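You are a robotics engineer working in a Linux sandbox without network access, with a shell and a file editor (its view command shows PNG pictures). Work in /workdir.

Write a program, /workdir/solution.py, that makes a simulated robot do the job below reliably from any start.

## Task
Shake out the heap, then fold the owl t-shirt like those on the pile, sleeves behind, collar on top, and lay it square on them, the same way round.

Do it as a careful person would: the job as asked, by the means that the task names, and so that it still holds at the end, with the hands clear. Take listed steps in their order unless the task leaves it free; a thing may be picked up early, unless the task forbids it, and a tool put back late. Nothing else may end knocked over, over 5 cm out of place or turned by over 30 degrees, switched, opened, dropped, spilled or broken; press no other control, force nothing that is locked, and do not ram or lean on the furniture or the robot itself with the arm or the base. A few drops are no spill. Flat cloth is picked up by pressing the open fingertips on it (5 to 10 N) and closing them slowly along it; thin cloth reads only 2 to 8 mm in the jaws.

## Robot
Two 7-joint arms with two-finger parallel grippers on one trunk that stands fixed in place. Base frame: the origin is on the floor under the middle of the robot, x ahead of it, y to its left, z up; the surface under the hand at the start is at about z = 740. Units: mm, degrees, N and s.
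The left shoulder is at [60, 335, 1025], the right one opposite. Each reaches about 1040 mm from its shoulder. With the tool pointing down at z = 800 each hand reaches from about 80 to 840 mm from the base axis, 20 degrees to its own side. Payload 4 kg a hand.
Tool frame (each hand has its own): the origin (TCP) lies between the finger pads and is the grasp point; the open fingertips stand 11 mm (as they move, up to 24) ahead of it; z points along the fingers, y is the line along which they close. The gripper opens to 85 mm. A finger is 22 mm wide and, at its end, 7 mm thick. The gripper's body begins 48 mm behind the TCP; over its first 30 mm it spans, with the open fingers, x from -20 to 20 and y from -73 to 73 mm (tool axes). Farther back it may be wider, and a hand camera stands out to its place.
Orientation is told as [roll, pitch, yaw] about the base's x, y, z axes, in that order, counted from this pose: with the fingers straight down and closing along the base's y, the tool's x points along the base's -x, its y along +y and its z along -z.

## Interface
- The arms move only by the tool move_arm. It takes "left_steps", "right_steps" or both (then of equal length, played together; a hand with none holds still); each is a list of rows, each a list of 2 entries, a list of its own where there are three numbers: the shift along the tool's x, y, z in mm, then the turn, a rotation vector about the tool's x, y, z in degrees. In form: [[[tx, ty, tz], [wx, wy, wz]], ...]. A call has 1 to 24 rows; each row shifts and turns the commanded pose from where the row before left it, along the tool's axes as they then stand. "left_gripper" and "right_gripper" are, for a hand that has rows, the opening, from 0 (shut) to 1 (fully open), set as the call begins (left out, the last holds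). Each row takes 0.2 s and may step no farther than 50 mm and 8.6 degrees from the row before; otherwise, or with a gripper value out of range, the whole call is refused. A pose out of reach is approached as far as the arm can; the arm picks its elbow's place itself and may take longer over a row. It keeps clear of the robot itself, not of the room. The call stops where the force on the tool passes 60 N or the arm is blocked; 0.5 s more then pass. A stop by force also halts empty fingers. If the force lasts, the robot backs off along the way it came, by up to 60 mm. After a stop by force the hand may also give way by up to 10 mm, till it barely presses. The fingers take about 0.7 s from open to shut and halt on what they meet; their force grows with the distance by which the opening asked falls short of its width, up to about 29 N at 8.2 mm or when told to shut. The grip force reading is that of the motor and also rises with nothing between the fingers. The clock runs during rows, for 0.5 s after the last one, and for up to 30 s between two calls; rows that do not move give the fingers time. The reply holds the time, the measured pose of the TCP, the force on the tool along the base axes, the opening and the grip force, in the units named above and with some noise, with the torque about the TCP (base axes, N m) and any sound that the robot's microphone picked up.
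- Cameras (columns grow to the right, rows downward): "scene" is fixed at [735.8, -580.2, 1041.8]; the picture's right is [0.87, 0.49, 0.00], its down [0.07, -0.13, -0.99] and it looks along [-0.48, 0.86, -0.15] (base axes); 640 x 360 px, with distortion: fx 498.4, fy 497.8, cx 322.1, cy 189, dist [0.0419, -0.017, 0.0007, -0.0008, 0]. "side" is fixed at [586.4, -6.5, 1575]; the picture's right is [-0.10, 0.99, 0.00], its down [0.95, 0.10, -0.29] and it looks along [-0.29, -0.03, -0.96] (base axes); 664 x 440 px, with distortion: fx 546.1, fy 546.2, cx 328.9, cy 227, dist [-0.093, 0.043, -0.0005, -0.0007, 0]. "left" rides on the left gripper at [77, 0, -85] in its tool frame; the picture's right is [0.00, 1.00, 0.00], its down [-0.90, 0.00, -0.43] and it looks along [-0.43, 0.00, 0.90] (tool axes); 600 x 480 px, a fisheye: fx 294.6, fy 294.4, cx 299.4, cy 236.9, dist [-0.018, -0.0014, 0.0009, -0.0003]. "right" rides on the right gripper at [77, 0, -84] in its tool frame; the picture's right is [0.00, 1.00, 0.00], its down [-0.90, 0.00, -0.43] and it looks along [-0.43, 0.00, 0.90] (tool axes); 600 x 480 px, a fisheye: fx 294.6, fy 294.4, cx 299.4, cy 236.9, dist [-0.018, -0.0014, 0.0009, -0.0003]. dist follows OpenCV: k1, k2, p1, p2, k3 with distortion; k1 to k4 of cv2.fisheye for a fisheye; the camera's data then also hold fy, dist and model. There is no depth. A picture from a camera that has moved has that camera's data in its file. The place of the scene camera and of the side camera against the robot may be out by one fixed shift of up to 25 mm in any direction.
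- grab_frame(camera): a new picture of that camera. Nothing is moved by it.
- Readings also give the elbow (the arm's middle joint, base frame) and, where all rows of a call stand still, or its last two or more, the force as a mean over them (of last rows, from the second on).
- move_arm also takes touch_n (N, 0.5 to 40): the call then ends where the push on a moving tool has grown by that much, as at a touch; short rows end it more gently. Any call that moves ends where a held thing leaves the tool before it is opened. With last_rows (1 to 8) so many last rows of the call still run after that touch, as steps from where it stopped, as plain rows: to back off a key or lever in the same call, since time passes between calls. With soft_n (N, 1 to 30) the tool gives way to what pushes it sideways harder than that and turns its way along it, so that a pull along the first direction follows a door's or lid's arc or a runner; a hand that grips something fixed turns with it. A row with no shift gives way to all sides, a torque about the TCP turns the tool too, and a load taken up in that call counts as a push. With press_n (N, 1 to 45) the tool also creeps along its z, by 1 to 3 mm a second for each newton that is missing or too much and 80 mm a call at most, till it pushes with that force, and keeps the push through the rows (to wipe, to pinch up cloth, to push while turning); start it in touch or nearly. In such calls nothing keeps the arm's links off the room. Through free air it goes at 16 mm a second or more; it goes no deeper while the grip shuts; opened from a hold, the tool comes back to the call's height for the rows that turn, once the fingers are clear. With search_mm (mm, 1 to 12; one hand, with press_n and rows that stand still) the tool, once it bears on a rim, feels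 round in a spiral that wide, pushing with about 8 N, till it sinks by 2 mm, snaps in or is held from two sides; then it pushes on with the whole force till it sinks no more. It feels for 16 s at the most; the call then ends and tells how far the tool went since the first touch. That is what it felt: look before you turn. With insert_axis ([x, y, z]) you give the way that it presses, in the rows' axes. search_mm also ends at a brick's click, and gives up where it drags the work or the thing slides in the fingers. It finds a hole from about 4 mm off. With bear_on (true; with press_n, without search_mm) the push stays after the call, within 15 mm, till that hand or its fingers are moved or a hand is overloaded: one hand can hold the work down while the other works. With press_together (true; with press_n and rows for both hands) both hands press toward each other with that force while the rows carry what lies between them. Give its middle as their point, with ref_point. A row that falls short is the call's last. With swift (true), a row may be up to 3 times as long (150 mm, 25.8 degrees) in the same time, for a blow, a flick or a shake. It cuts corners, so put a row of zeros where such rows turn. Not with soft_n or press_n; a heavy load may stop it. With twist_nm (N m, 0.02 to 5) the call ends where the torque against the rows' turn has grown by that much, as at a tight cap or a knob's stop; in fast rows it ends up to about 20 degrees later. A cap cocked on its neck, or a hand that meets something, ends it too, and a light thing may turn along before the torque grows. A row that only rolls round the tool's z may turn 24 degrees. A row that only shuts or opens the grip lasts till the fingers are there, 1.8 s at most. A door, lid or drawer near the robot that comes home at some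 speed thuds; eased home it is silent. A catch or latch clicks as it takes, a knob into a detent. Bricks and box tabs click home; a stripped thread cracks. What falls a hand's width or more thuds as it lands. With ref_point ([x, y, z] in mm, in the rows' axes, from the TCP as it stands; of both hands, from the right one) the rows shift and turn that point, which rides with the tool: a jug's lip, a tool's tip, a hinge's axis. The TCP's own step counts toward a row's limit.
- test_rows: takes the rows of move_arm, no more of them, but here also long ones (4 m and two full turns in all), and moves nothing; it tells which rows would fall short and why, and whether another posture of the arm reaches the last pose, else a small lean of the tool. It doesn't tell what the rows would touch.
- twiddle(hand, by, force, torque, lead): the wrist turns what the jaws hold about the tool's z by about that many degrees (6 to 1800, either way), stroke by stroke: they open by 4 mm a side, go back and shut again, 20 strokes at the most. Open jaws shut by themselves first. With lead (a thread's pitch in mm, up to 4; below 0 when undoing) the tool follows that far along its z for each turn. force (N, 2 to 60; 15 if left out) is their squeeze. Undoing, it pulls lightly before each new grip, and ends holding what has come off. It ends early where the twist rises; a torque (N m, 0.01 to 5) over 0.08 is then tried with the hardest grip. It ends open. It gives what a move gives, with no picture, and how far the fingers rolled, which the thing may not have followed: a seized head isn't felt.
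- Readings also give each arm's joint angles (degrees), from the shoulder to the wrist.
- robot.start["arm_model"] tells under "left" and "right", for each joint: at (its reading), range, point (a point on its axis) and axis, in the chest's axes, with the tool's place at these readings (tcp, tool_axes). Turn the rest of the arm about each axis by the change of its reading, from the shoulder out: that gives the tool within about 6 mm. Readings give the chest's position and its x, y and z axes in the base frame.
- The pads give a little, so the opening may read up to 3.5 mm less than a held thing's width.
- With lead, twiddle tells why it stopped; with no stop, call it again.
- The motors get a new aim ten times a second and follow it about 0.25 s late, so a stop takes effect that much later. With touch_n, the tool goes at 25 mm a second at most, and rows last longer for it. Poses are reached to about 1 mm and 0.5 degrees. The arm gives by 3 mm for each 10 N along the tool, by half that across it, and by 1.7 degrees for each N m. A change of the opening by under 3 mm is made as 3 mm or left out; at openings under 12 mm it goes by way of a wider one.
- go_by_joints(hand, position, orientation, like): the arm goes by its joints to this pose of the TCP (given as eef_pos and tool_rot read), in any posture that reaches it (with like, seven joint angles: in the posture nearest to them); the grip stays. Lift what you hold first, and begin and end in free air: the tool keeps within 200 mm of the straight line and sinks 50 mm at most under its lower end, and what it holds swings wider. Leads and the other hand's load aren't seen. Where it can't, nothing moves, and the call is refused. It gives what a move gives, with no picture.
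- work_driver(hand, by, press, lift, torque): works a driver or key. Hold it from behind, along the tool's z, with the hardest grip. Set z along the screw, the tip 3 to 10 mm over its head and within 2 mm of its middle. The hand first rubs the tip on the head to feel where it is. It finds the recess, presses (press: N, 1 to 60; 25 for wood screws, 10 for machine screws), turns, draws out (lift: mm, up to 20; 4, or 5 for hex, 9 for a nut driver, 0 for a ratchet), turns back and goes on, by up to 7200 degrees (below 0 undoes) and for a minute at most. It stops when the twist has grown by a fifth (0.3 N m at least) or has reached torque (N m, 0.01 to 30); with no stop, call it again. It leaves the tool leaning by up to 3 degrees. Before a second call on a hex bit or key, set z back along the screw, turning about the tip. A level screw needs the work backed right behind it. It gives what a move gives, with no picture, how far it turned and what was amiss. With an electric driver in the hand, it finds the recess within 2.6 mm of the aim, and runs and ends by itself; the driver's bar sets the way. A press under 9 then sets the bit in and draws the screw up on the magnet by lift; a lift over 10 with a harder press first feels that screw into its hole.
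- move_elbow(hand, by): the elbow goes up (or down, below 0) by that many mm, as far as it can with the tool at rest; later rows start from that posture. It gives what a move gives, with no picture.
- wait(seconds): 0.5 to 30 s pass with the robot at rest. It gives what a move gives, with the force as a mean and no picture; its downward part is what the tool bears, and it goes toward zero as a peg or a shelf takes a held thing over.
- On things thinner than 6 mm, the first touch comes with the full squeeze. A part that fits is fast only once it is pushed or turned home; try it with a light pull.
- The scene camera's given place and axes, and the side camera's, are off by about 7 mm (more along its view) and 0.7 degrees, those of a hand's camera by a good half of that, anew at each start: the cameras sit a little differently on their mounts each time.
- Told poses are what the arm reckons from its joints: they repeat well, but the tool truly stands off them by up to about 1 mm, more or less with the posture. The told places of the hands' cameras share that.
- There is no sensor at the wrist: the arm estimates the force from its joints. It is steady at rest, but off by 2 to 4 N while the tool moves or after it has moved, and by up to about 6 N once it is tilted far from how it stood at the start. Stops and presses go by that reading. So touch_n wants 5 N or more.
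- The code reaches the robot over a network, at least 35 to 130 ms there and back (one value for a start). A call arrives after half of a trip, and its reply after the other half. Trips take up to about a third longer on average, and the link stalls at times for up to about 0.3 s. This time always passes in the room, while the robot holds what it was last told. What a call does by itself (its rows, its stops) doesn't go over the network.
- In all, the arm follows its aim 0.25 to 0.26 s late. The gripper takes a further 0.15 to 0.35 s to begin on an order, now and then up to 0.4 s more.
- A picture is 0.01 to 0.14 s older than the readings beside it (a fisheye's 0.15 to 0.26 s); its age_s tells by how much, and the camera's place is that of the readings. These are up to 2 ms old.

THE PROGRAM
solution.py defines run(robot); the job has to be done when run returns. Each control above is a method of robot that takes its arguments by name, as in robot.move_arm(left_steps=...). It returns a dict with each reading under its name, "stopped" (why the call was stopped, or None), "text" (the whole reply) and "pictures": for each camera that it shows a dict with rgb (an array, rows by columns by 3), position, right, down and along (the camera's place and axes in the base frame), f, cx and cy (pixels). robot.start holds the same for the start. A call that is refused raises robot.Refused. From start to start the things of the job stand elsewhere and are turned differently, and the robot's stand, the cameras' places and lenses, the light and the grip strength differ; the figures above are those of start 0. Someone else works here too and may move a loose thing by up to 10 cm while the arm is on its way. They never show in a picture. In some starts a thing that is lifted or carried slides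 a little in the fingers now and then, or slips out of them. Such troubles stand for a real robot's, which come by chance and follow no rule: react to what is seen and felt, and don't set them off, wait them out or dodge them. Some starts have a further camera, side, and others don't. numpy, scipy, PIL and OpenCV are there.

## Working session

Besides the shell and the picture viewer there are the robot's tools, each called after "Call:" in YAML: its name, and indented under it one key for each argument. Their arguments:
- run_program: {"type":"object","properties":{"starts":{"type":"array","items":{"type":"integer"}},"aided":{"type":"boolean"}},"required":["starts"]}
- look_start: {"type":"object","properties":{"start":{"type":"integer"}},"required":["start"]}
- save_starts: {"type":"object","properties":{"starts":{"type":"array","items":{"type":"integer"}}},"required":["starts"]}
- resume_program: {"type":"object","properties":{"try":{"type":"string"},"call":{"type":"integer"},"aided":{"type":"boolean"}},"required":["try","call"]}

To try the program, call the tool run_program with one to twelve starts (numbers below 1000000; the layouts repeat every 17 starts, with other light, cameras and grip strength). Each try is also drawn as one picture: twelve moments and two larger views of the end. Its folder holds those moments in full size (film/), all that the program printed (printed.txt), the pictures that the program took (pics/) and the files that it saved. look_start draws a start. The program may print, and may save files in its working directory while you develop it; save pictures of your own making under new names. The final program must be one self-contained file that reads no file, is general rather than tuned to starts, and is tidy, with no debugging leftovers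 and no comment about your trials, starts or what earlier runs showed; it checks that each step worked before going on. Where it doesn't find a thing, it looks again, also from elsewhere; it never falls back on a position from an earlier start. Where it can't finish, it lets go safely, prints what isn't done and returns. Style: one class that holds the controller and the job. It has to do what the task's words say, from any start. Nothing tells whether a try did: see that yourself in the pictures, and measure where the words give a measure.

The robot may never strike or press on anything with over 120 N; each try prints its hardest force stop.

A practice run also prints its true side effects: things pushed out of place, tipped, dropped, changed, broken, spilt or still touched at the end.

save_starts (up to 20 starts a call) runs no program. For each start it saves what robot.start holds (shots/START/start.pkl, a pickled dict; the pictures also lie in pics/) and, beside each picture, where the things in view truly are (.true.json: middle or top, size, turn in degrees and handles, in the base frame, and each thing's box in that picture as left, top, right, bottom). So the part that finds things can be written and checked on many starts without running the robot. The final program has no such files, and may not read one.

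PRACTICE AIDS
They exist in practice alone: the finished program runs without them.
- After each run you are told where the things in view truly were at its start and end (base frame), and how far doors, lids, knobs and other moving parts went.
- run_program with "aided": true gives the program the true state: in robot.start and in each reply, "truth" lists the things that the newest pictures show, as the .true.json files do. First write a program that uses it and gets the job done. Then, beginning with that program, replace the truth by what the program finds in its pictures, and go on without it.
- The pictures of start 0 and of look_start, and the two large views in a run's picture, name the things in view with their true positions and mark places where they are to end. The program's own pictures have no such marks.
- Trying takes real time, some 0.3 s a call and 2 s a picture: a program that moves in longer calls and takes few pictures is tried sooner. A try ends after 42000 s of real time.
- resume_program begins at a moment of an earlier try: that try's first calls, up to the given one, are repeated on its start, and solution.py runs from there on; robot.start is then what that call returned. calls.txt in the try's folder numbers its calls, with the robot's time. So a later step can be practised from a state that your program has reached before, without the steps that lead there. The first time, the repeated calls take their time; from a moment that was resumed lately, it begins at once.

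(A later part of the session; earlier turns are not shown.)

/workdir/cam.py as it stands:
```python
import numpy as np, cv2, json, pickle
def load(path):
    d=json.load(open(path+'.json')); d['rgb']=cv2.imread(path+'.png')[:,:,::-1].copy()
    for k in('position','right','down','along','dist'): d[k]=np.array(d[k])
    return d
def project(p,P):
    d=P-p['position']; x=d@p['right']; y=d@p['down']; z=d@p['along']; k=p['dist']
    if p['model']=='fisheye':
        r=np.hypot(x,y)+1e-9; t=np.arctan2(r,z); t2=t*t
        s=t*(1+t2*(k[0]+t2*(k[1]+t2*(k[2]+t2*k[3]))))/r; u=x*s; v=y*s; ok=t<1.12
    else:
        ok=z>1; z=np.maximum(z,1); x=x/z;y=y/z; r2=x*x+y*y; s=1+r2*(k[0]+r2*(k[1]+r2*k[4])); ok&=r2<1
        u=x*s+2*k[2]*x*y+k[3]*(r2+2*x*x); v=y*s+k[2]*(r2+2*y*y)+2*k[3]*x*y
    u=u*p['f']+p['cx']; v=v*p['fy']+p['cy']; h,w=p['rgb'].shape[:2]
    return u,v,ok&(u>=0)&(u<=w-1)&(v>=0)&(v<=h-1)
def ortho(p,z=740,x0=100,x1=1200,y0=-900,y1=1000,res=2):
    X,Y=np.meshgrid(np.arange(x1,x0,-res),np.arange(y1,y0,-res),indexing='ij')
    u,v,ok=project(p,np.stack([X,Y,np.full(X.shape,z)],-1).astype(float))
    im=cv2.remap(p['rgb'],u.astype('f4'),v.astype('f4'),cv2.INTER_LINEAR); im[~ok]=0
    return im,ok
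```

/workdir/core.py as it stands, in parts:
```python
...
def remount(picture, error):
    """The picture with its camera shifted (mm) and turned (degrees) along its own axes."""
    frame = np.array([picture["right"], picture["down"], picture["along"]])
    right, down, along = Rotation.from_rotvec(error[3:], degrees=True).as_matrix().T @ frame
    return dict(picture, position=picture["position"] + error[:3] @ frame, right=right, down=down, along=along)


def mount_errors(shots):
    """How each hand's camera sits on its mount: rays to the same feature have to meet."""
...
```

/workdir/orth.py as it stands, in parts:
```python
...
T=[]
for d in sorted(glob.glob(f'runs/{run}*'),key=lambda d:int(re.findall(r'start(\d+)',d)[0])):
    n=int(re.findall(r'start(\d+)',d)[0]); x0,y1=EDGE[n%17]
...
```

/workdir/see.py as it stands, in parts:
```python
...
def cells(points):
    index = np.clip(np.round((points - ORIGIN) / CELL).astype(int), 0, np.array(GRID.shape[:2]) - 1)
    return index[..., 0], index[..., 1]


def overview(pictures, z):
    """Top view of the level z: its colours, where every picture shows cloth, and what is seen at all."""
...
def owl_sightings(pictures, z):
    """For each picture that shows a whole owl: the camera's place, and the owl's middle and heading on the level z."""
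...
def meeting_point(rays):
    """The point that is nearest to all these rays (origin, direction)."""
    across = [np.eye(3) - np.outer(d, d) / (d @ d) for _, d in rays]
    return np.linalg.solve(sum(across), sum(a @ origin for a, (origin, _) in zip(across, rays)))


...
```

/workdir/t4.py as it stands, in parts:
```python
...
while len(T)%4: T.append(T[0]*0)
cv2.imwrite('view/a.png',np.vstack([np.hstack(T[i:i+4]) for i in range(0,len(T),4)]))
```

```bash
cd /workdir && grep -H SETB runs/006*/printed.txt | cut -c1-120; cat runs/006_start0/printed.txt | cut -c1-260 | head -20; echo; cat runs/006_start1/printed.txt | cut -c1-230 | grep -v 'look>' | head -90
```

```text
runs/006_start0/printed.txt:SETBACK the pile is not to be seen
runs/006_start10/printed.txt:SETBACK the pile is not to be seen
runs/006_start11/printed.txt:SETBACK the pile is not to be seen
runs/006_start12/printed.txt:SETBACK the pile is not to be seen
runs/006_start16/printed.txt:SETBACK the pile is not to be seen
runs/006_start2/printed.txt:SETBACK there is no cloth in the right hand
runs/006_start4/printed.txt:SETBACK the pile is not to be seen
runs/006_start6/printed.txt:SETBACK the pile is not to be seen
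runs/006_start7/printed.txt:SETBACK the pile is not to be seen
runs/006_start9/printed.txt:SETBACK the pile is not to be seen
survey>look>travel>move t=5.5 real=3 | l [510, 129, 1153, 180, 0, -20] F[-1.3, 0.2, 0.8] w85.1 g0.0 | r [510, -171, 1153, 180, 0, 20] F[-0.7, -0.8, -0.2] w85.1 g0.0
run>survey>look>stay t=6.3 real=4 | l [510, 129, 1154, 180, 0, -20] F[-1.4, 0.2, 0.7] w85.1 g0.0 | r [510, -171, 1153, 180, 0, 20] F[-0.6, -0.8, -0.1] w85.1 g0.1
see_pile>look>travel>move t=10.7 real=10 | l [446, -175, 1154, 180, 0, -20] F[-1.4, 0.5, 0.8] w85.1 g0.1 | r [424, -475, 1153, 180, 3, 20] F[-0.4, -0.9, -0.7] w85.1 g0.1
survey>see_pile>look>stay t=12.2 real=11 | l [445, -175, 1153, 180, 0, -20] F[-1.0, 0.1, 0.4] w85.1 g0.1 | r [423, -476, 1153, 180, 3, 20] F[-0.5, -0.8, -0.5] w85.1 g0.0
see_pile>look>travel>move t=13.8 real=13 | l [444, -178, 1154, 180, 0, -20] F[-0.1, -0.3, 0.7] w85.1 g0.0 | r [421, -479, 1153, 180, 3, 20] F[-0.5, 0.5, -0.7] w85.1 g0.1
survey>see_pile>look>stay t=14.5 real=14 | l [444, -178, 1154, 180, 0, -20] F[0.0, -0.3, 0.7] w85.1 g0.0 | r [421, -479, 1153, 180, 3, 20] F[-0.4, 0.4, -0.9] w85.1 g0.1
see_pile>look>travel>move t=16.0 real=16 | l [444, -178, 1154, 180, 0, -20] F[-0.1, -0.1, 0.6] w85.1 g0.0 | r [421, -479, 1153, 180, 3, 20] F[-0.4, 0.3, -0.9] w85.1 g0.0
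survey>see_pile>look>stay t=16.8 real=17 | l [444, -178, 1154, 180, 0, -20] F[-0.1, -0.2, 0.8] w85.1 g0.0 | r [421, -479, 1153, 180, 3, 20] F[-0.4, 0.4, -0.9] w85.1 g0.2
SETBACK the pile is not to be seen



                                                                                                                                                                                                                                                                    

pile Pile(frame=Frame(origin=array([ 570.18907879, -609.67354004]), heading=np.float64(-11.986235991271226)), top=np.float64(780.5645927279286), length=np.float64(207.23469375464995), width=np.float64(184.68759462533922)) bench Fr
   truth [[699, -266, 741], [627, -275, 741], [570, -173, 741], [676, -348, 741]] neck [536.0, -249.0, 745.0] open 0.2 top 851.0 corners [[520, -228], [692, -370], [722, -321], [571, -154]]
   plan cost 12 cpu 0.1 {'right': [686, -357, 742, 213, 0, 0], 'left': [566, -168, 742, 189, 2, 0]}
shake_out>pinch>travel>move t=27.1 real=32 | l [565, -169, 853, 189, 2, -3] F[2.1, 0.0, -1.2] w39.9 g0.0 | r [686, -357, 852, 212, 0, 0] F[1.3, 0.6, -2.1] w39.9 g0.1
spread>shake_out>pinch>move t=28.4 real=38 | r [686, -358, 748, 212, 0, 0] F[2.4, 0.7, 0.4] w39.9 g0.3 | l [566, -169, 749, 189, 2, 0] F[-0.4, -0.5, -0.2] w39.9 g0.1
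spread>shake_out>pinch>stay t=29.8 real=51 | r [687, -358, 744, 213, 0, 0] F[1.5, 2.3, 4.3] w39.9 g0.8 | l [566, -170, 742, 189, 2, 0] F[-1.9, -0.1, 4.7] w39.9 g0.0
spread>shake_out>pinch>stay t=31.2 real=66 | r [687, -356, 745, 213, 0, 0] F[1.7, 1.9, 5.6] w1.9 g38.6 | l [567, -171, 744, 189, 2, 0] F[-0.5, -1.7, 5.2] w2.3 g39.0
run>spread>shake_out>move t=34.8 real=111 | r [532, -199, 1164, 181, 3, -1] F[-0.2, -0.7, -1.3] w1.9 g38.9 | l [531, 20, 1168, 158, 6, -5] F[1.4, 0.5, 0.4] w1.9 g38.5
run>spread>shake_out>stretch t=41.4 real=170 | l [530, 158, 1169, 158, 6, -6] F[-1.5, -1.0, 0.6] w1.9 g39.1 | r [533, -339, 1165, 181, 3, -1] F[0.0, 2.5, -1.0] w1.9 g38.9
     ! stopped in row 15 (right hand): the force on the tool changed by as much as was asked; the commanded pose now lies on the row's line, as far along as the tool got [21.9, 21.4, 7.8, 53.5, -6.7, 98.1, 6.2] [22.9, 23.9, 44.7, 
run>spread>shake_out>move t=42.3 real=177 | r [530, -335, 1171, 181, 3, 0] F[1.8, 1.2, -1.0] w1.9 g39.5 | l [531, 155, 1172, 157, 5, -6] F[-0.3, 0.3, 0.2] w1.9 g38.8
run>spread>shake_out t=44.7 real=195 | l [531, 155, 1173, 157, 6, -6] F[-1.9, -1.3, -0.4] w1.9 g39.0 | r [530, -334, 1171, 181, 3, 0] F[1.2, 1.6, -1.5] w1.9 g38.8
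run>spread>shake_out>move t=48.1 real=226 | r [821, -335, 769, 181, 12, 0] F[2.1, 2.8, -2.3] w1.9 g38.7 | l [820, 155, 770, 157, 18, -9] F[-0.4, -2.2, 1.0] w1.9 g39.1
spread>shake_out>let_go>stay t=49.7 real=236 | r [820, -334, 769, 181, 12, 0] F[2.2, 1.3, -1.8] w50.2 g0.1 | l [819, 157, 770, 157, 18, -9] F[-0.2, 0.0, 0.1] w50.5 g0.1
spread>shake_out>let_go>move t=51.4 real=237 | r [819, -334, 830, 181, 12, 0] F[1.8, -0.1, -1.6] w50.2 g0.1 | l [820, 156, 830, 157, 18, -9] F[1.8, -0.6, -0.5] w50.5 g0.1
   truth [[559, -232, 745], [593, 81, 742], [809, 114, 742], [816, -335, 749]] neck [751.0, -99.0, 747.0] open 0.66 top 776.0 corners [[559, -232], [827, -345], [870, 85], [593, 81]]
   plan cost 186 cpu 0.1 {'left': [600, 73, 742, 176, 0, 0], 'right': [570, -224, 742, 168, 0, 0]}
shake_out>pinch>travel>move t=59.7 real=244 | l [599, 75, 851, 176, 0, 0] F[0.5, 2.1, -1.7] w40.3 g0.0 | r [569, -224, 853, 169, 0, 0] F[0.9, 0.3, -1.1] w40.3 g0.0
spread>shake_out>pinch>move t=60.9 real=246 | l [599, 75, 748, 176, 0, 0] F[0.2, 0.1, -0.8] w40.3 g0.1 | r [569, -225, 748, 169, 0, 0] F[1.4, 1.4, 0.4] w40.3 g0.1
spread>shake_out>pinch>stay t=62.4 real=256 | l [599, 75, 741, 176, 0, 0] F[-2.6, -0.5, 5.4] w40.3 g0.7 | r [570, -224, 741, 169, 0, 0] F[1.2, 0.0, 4.2] w40.3 g0.2
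spread>shake_out>pinch>stay t=63.8 real=268 | l [599, 73, 743, 176, 0, 0] F[0.2, -1.4, 5.9] w2.3 g38.9 | r [570, -222, 743, 169, 0, 0] F[-0.2, 2.5, 7.4] w3.0 g38.7
run>spread>shake_out>move t=67.0 real=299 | l [881, 55, 1199, 181, 48, -18] F[-0.4, 0.2, -2.5] w2.3 g38.4 | r [881, -237, 1193, 174, 45, 2] F[3.3, 1.1, -1.7] w3.0 g39.2
run>spread>shake_out>stretch t=68.2 real=312 | l [880, 59, 1200, 181, 48, -18] F[0.7, -0.7, -0.6] w2.3 g39.2 | r [881, -241, 1194, 174, 45, 3] F[1.2, 3.9, -2.3] w3.0 g38.6
     ! stopped in row 2 (left hand): the force on the tool changed by as much as was asked; the commanded pose now lies on the row's line, as far along as the tool got [18.7, 46.6, 7.0, 25.6, -10.0, 57.3, -16.0] [13.0, 44.8, 25.2,
run>spread>shake_out>move t=69.1 real=322 | l [880, 57, 1205, 182, 51, -18] F[-0.3, -1.1, 0.3] w2.3 g38.6 | r [880, -238, 1201, 174, 48, 3] F[2.3, 1.4, -3.6] w3.0 g38.9
run>spread>shake_out t=71.7 real=346 | l [880, 58, 1206, 182, 51, -18] F[-0.2, 0.4, -0.2] w2.3 g38.6 | r [879, -236, 1201, 174, 48, 3] F[1.8, 1.4, -2.6] w3.0 g38.5
run>spread>shake_out>move t=75.8 real=382 | l [440, 56, 748, 182, 0, 0] F[-0.8, 0.1, 1.3] w2.3 g38.8 | r [442, -236, 747, 174, 0, 0] F[2.6, 1.9, -0.8] w3.0 g38.4
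spread>shake_out>let_go>stay t=77.4 real=389 | l [440, 56, 748, 182, 0, 0] F[-1.5, 1.0, -0.2] w50.5 g0.0 | r [442, -236, 747, 174, 0, 0] F[2.4, 0.6, 0.0] w50.2 g0.1
spread>shake_out>let_go>move t=78.5 real=391 | l [440, 56, 809, 182, 0, 0] F[1.4, 1.4, -1.4] w50.5 g0.0 | r [442, -236, 806, 174, 0, 0] F[1.3, 0.2, -1.6] w50.2 g0.1
   truth [[430, -248, 750], [434, 59, 743], [739, 105, 741], [739, -264, 750]] neck [853.0, -98.0, 742.0] open 0.92 top 775.0 corners [[429, 55], [430, -248], [784, -287], [778, 94]]
flat Frame(origin=array([428.        , -98.05587858]), heading=np.float64(0.0)) Frame(origin=array([428., -98.]), heading=-0.23106976450954544) 432.2922054973331
   plan cost 81 cpu 0.1 {'right': [443, -238, 742, 180, 0, 0], 'left': [760, -280, 750, 150, 38, -22]}
carry>pinch>travel>move t=87.4 real=397 | l [762, -278, 861, 150, 38, -22] F[1.3, 2.2, 0.0] w40.3 g0.0 | r [444, -239, 849, 180, 0, 0] F[1.1, 1.0, 0.7] w39.9 g0.0
run>carry>pinch>move t=88.6 real=400 | r [444, -238, 746, 180, 0, 0] F[2.7, 1.0, 1.6] w39.9 g0.2 | l [761, -279, 755, 150, 38, -22] F[1.4, 1.2, -0.7] w40.3 g0.0
run>carry>pinch>stay t=90.0 real=410 | r [445, -238, 742, 180, 0, 0] F[1.7, -0.2, 1.4] w39.9 g0.1 | l [766, -281, 749, 150, 38, -22] F[-0.6, 0.3, 0.6] w40.3 g0.3
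run>carry>pinch>stay t=92.6 real=438 | r [446, -238, 742, 180, 1, 0] F[0.5, 1.0, 6.2] w3.0 g38.7 | l [773, -285, 749, 150, 38, -22] F[-1.3, 1.6, 6.1] w5.3 g38.5
run>carry>move t=94.8 real=463 | r [443, -150, 748, 179, 0, 0] F[1.7, -1.6, 2.0] w3.0 g39.0 | l [759, -110, 757, 149, 15, -15] F[-0.1, -1.8, 2.1] w4.9 g38.9
run>carry>let_go>stay t=96.2 real=477 | r [443, -150, 747, 179, 0, 0] F[2.0, 0.8, -0.1] w40.3 g0.0 | l [759, -109, 756, 149, 15, -15] F[0.6, 1.4, 0.0] w39.9 g0.0
run>carry>let_go>move t=97.3 real=484 | r [443, -150, 808, 179, 0, 0] F[1.4, -0.3, -1.7] w40.3 g0.1 | l [760, -110, 816, 150, 15, -18] F[-0.4, 1.6, 0.0] w39.9 g0.0
   truth [[427, -137, 754], [432, 37, 748], [737, 104, 741], [722, -94, 765]] neck [854.0, -105.0, 742.0] open 0.66 top 784.0 corners [[432, 37], [435, -197], [865, -157], [768, 96]]
   plan cost 127 cpu 0.1 {'right': [441, 30, 742, 180, 0, 0], 'left': [761, 96, 743, 180, 6, 0]}
carry>pinch>travel>move t=104.6 real=491 | l [761, 96, 847, 180, 8, 0] F[0.9, 0.4, 0.9] w40.3 g0.1 | r [442, 29, 849, 180, 0, 0] F[0.8, 0.7, -1.1] w39.9 g0.1
run>carry>pinch>move t=105.8 real=495 | r [442, 29, 745, 180, 0, 0] F[0.9, 1.0, 0.2] w39.9 g0.1 | l [761, 97, 743, 180, 6, 0] F[1.6, 1.0, 3.0] w40.3 g0.2
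run>carry>pinch>stay t=107.2 real=506 | r [442, 30, 741, 180, 0, 0] F[-0.2, 0.3, 5.5] w40.3 g1.0 | l [761, 96, 742, 180, 6, 0] F[-0.5, 0.5, 5.9] w40.3 g0.1
run>carry>pinch>stay t=108.8 real=523 | r [444, 29, 742, 179, 0, 0] F[1.1, -1.5, 5.4] w2.7 g38.9 | l [761, 95, 743, 180, 6, 0] F[-1.0, -1.1, 5.3] w3.0 g38.6
run>carry>move t=112.1 real=556 | r [439, -34, 747, 180, 0, 0] F[1.3, 1.1, 1.0] w2.7 g38.7 | l [760, -102, 759, 180, 18, -9] F[-0.2, 2.7, 0.1] w3.0 g38.9
run>carry>let_go>stay t=113.5 real=567 | r [439, -34, 748, 180, 0, 0] F[1.3, 0.7, 0.4] w39.5 g0.0 | l [759, -101, 757, 180, 18, -9] F[-0.3, 1.2, -1.3] w39.9 g0.1
run>carry>let_go>move t=114.5 real=573 | r [439, -34, 808, 180, 0, 0] F[1.0, 0.4, -1.9] w39.5 g0.0 | l [760, -101, 818, 180, 18, -12] F[1.1, 0.8, 0.3] w39.9 g0.1
   truth [[421, -118, 754], [428, -33, 759], [731, -83, 763], [715, -105, 762]] neck [849.0, -102.0, 742.0] open 0.48 top 780.0 corners [[426, 0], [427, -179], [864, -153], [837, -18]]
strip 94.90526150647923 -65.17200399983153 -11.91055114588159 430.71279099202224
box [640.25887881 -83.99270516] -0.07916434238036502 436.68126590523303 160.02157057494594
   plan cost 35 cpu 0.1 {'left': [432, -14, 742, 260, 0, 0], 'right': [432, -154, 742, 90, 0, 0]}
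carry>pinch>travel>move t=122.5 real=580 | l [432, -13, 847, 260, 0, 0] F[-0.3, -1.0, -0.7] w39.9 g0.0 | r [431, -154, 849, 90, 0, 0] F[1.2, 0.2, -1.5] w39.9 g0.1
run>carry>pinch>move t=123.7 real=583 | l [431, -12, 743, 260, 0, 0] F[0.5, -0.2, 2.8] w39.9 g0.0 | r [430, -154, 745, 90, 0, 0] F[0.9, 1.2, 0.3] w39.9 g0.0
run>carry>pinch>stay t=125.1 real=594 | l [432, -12, 742, 260, 0, 0] F[0.0, 0.8, 5.9] w39.9 g0.2 | r [431, -154, 742, 90, 0, 0] F[1.4, 1.1, 5.5] w39.9 g0.4
run>carry>pinch>stay t=126.7 real=609 | l [433, -13, 744, 260, 0, 0] F[1.1, -0.8, 4.7] w2.7 g38.5 | r [433, -153, 744, 90, 0, 0] F[2.5, 1.2, 6.3] w2.7 g38.8
run>carry>move t=131.8 real=651 | l [870, -13, 774, 260, 27, -15] F[-0.5, -0.6, 1.5] w2.7 g39.4 | r [868, -155, 768, 90, 20, 3] F[1.3, 0.5, -0.9] w2.7 g38.4
run>carry>let_go>stay t=134.0 real=666 | l [870, -13, 774, 260, 27, -15] F[0.0, 0.7, 0.8] w39.9 g0.2 | r [868, -155, 767, 90, 20, 3] F[2.1, 0.6, -0.8] w39.9 g0.0
run>carry>let_go>move t=135.0 real=672 | l [870, -14, 833, 260, 27, -18] F[0.4, 1.3, 0.3] w39.5 g0.0 | r [869, -155, 826, 90, 23, 3] F[2.1, 0.0, -1.8] w39.9 g0.0
   truth [[914, -115, 742], [914, -33, 744], [737, -78, 763], [723, -100, 763]] neck [849.0, -95.0, 742.0] open 0.28 top 783.0 corners [[672, -7], [677, -166], [903, -184], [907, -7]]
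packet [793.44230836 -86.07153191] -0.4162176538424659 237.60758335068084 168.10773046630985
   plan cost 99 cpu 0.0 {'right': [687, -85, 748, 90, 0, 0]}
   plan cost 99 cpu 0.0 {'right': [687, -85, 748, 270, 0, 0]}
run>pinch>travel>move t=147.1 real=681 | l [381, 568, 1120, 180, 0, 0] F[1.0, -1.0, 1.1] w50.2 g0.1 | r [686, -85, 852, 269, -1, 0] F[0.7, -0.2, 0.2] w50.5 g0.1
run>pinch>move t=148.3 real=686 | r [685, -86, 751, 269, 0, 0] F[1.3, 0.0, 3.0] w50.5 g0.3
run>pinch>stay t=149.7 real=699 | r [686, -85, 749, 269, 0, 0] F[0.3, 0.0, 4.6] w50.9 g0.5
run>pinch>stay t=152.3 real=730 | r [687, -85, 750, 270, 0, 0] F[3.3, 0.1, 6.2] w6.1 g29.3
run>move t=155.6 real=767 | r [842, -87, 1075, 269, 32, 6] F[0.9, -0.2, -2.1] w5.7 g27.7
run>move t=163.0 real=843 | r [771, -653, 996, 78, 20, -6] F[1.3, -0.2, -1.3] w4.9 g25.0
run>move t=164.8 real=864 | r [637, -624, 907, 78, -1, 0] F[2.1, 0.2, -0.9] w4.9 g24.1
run>move t=166.9 real=895 | r [483, -593, 797, 78, 0, 0] F[7.6, -0.1, 10.4] w5.3 g25.9
run>let_go>stay t=170.0 real=940 | r [483, -593, 800, 78, 1, 0] F[1.7, 0.3, -0.5] w50.2 g0.1
run>let_go>move t=171.0 real=949 | r [479, -591, 851, 78, -1, 0] F[0.5, 0.4, -0.6] w50.2 g0.1
   truth [[692, -596, 796], [685, -639, 779], [670, -701, 777], [536, -566, 807]] neck [665.0, -609.0, 812.0] open 0.26 top 831.0 corners [[504, -664], [666, -709], [692, -537], [485, -516]]



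                                                                                                                                                                                                                                      
```

```bash
cd /workdir && cat > vs.py <<'E'
import sys,glob,re,cv2,numpy as np
# vs.py RUN pattern scale cols : sheets of saved top views, one row per start when cols is 0
run,pat=sys.argv[1:3]; sc=float(sys.argv[3]); cols=int(sys.argv[4]); sel=eval(sys.argv[5]) if len(sys.argv)>5 else None
rows=[]
for d in sorted(glob.glob(f'runs/{run}*'),key=lambda d:int(re.findall(r'start(\d+)',d)[0])):
    n=int(re.findall(r'start(\d+)',d)[0]); r=[]
    if sel and n not in sel: continue
    for f in sorted(glob.glob(f'{d}/v*.png')):
        if not re.search(pat,f.split('/')[-1]): continue
        im=cv2.imread(f); im=cv2.resize(im,None,fx=sc,fy=sc,interpolation=cv2.INTER_AREA if sc<1 else cv2.INTER_CUBIC)
        cv2.putText(im,f'{n} '+f.split('/')[-1][1:-4],(3,12),0,.42,(0,0,200),1); r.append(im)
    if r: rows.append(r)
T=[t for r in rows for t in r]; h=max(t.shape[0] for t in T); w=max(t.shape[1] for t in T)
if cols: rows=[T[i:i+cols] for i in range(0,len(T),cols)]
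m=max(map(len,rows)); Z=np.zeros((h,w,3),np.uint8)
cv2.imwrite('view/a.png',np.vstack([np.hstack([cv2.copyMakeBorder(t,0,h-t.shape[0],0,w-t.shape[1],0) for t in r]+[Z]*(m-len(r))) for r in rows]))
E
python vs.py 006 . 0.95 0
```

```text
(no output)
```

View /workdir/view/a.png

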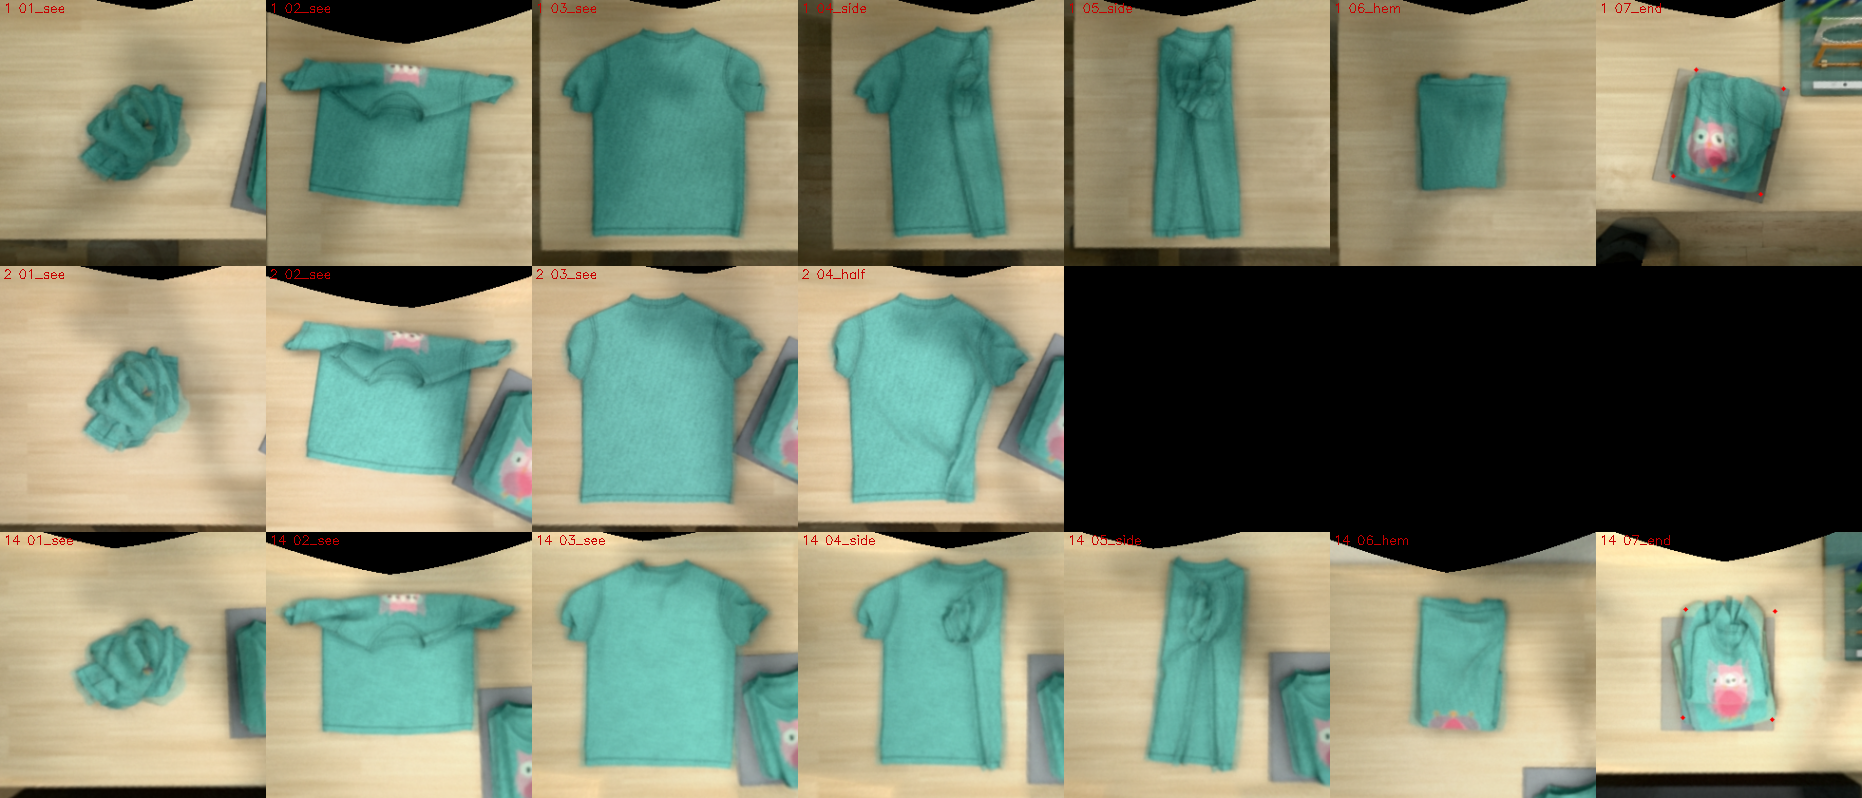

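```bash
cd /workdir && python - <<'E'
import cv2,glob,numpy as np
R=[]
for i in (1,14):
    d=f'runs/006_start{i}/pics/'
    sc=sorted(glob.glob(d+'*_scene.png'))[-4:]; r=sorted(glob.glob(d+'*_right.png'))[-3:]; l=sorted(glob.glob(d+'*_left.png'))[-1:]
    R.append(np.hstack([cv2.resize(cv2.imread(f),(480,270)) for f in sc])); R.append(np.hstack([cv2.resize(cv2.imread(f),(480,384)) for f in r+l]))
cv2.imwrite('view/a.png',np.vstack(R))
E
cat > t8.py <<'E'
from job import *
from cam import load
import glob,json
T=[]
for i in (0,4,6,7,9,10,11,12,16,1,2,14):
    P=lambda k:[(h,load(sorted(glob.glob(f'runs/006_start{i}/pics/*_{h}.png'))[k][:-4])) for h in HANDS]
    shots=P(0)+P(1); e=mount_errors(shots); pics=[remount(p,e[h]) for h,p in shots]
    sg=owl_sightings(pics,785); owl=meeting_point([(c,vec(*m,785)-c) for c,m,_ in sg]) if len(sg)>1 else None
    p2=[remount(p,e[h]) for h,p in P(2)]; sg2=owl_sightings(p2,785); o2=meeting_point([(c,vec(*m,785)-c) for c,m,_ in sg2]) if len(sg2)>1 else None
    print(i,len(sg),owl,len(sg2),o2)
    rgb,mask,seen=overview(p2,783); im=rgb.astype(np.uint8)[:,:,::-1].copy(); cv2.drawContours(im,cv2.findContours(mask.astype(np.uint8),1,1)[0],-1,(255,255,255),1)
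    a,b=cells(owl[:2] if owl is not None else o2[:2]); T.append(im[max(a-100,0):,b-110:][:240,:220][::-1,::-1])
cv2.imwrite('view/b.png',np.vstack([np.hstack(T[:6]),np.hstack(T[6:])]))
E
python t8.py
```

```text
0 3 [ 485.15369692 -326.18472983  785.24080186] 2 [ 482.86335075 -328.13038959  784.30993702]
4 3 [599.82232429 -25.72243389 772.31705245] 2 [600.70420797 -22.57250783 773.34425245]
6 3 [414.39027967 108.97905334 781.13432634] 2 [413.23335661 107.89155373 782.22471264]
7 3 [ 515.23734336 -368.64141283  783.47742019] 2 [ 515.04080823 -369.49784978  784.83867835]
9 2 [ 370.66097372 -254.15241606  782.14846508] 1 None
10 2 [ 344.37529668 -238.34896091  780.82477184] 2 [ 347.24180797 -241.30473412  778.98986831]
11 4 [ 426.36111079 -430.81364067  777.74448309] 2 [ 424.67844816 -431.39347538  778.07323434]
12 3 [ 470.27190945 -301.17093263  780.79794668] 2 [ 470.90738764 -301.00818469  782.62922882]
16 3 [ 437.88147295 -297.71110193  787.18291541] 2 [ 436.484493   -296.58779408  780.0207224 ]
1 2 [ 527.71112427 -601.83004566  780.56459273] 2 [ 529.7544835  -598.90611004  782.83214256]
2 4 [ 436.12616608 -220.49356952  786.10659343] 2 [ 435.91757575 -219.85367237  782.24628747]
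14 2 [ 391.28664591 -115.99875448  796.95343738] 2 [ 391.35700135 -119.6136091   789.60205824]
```

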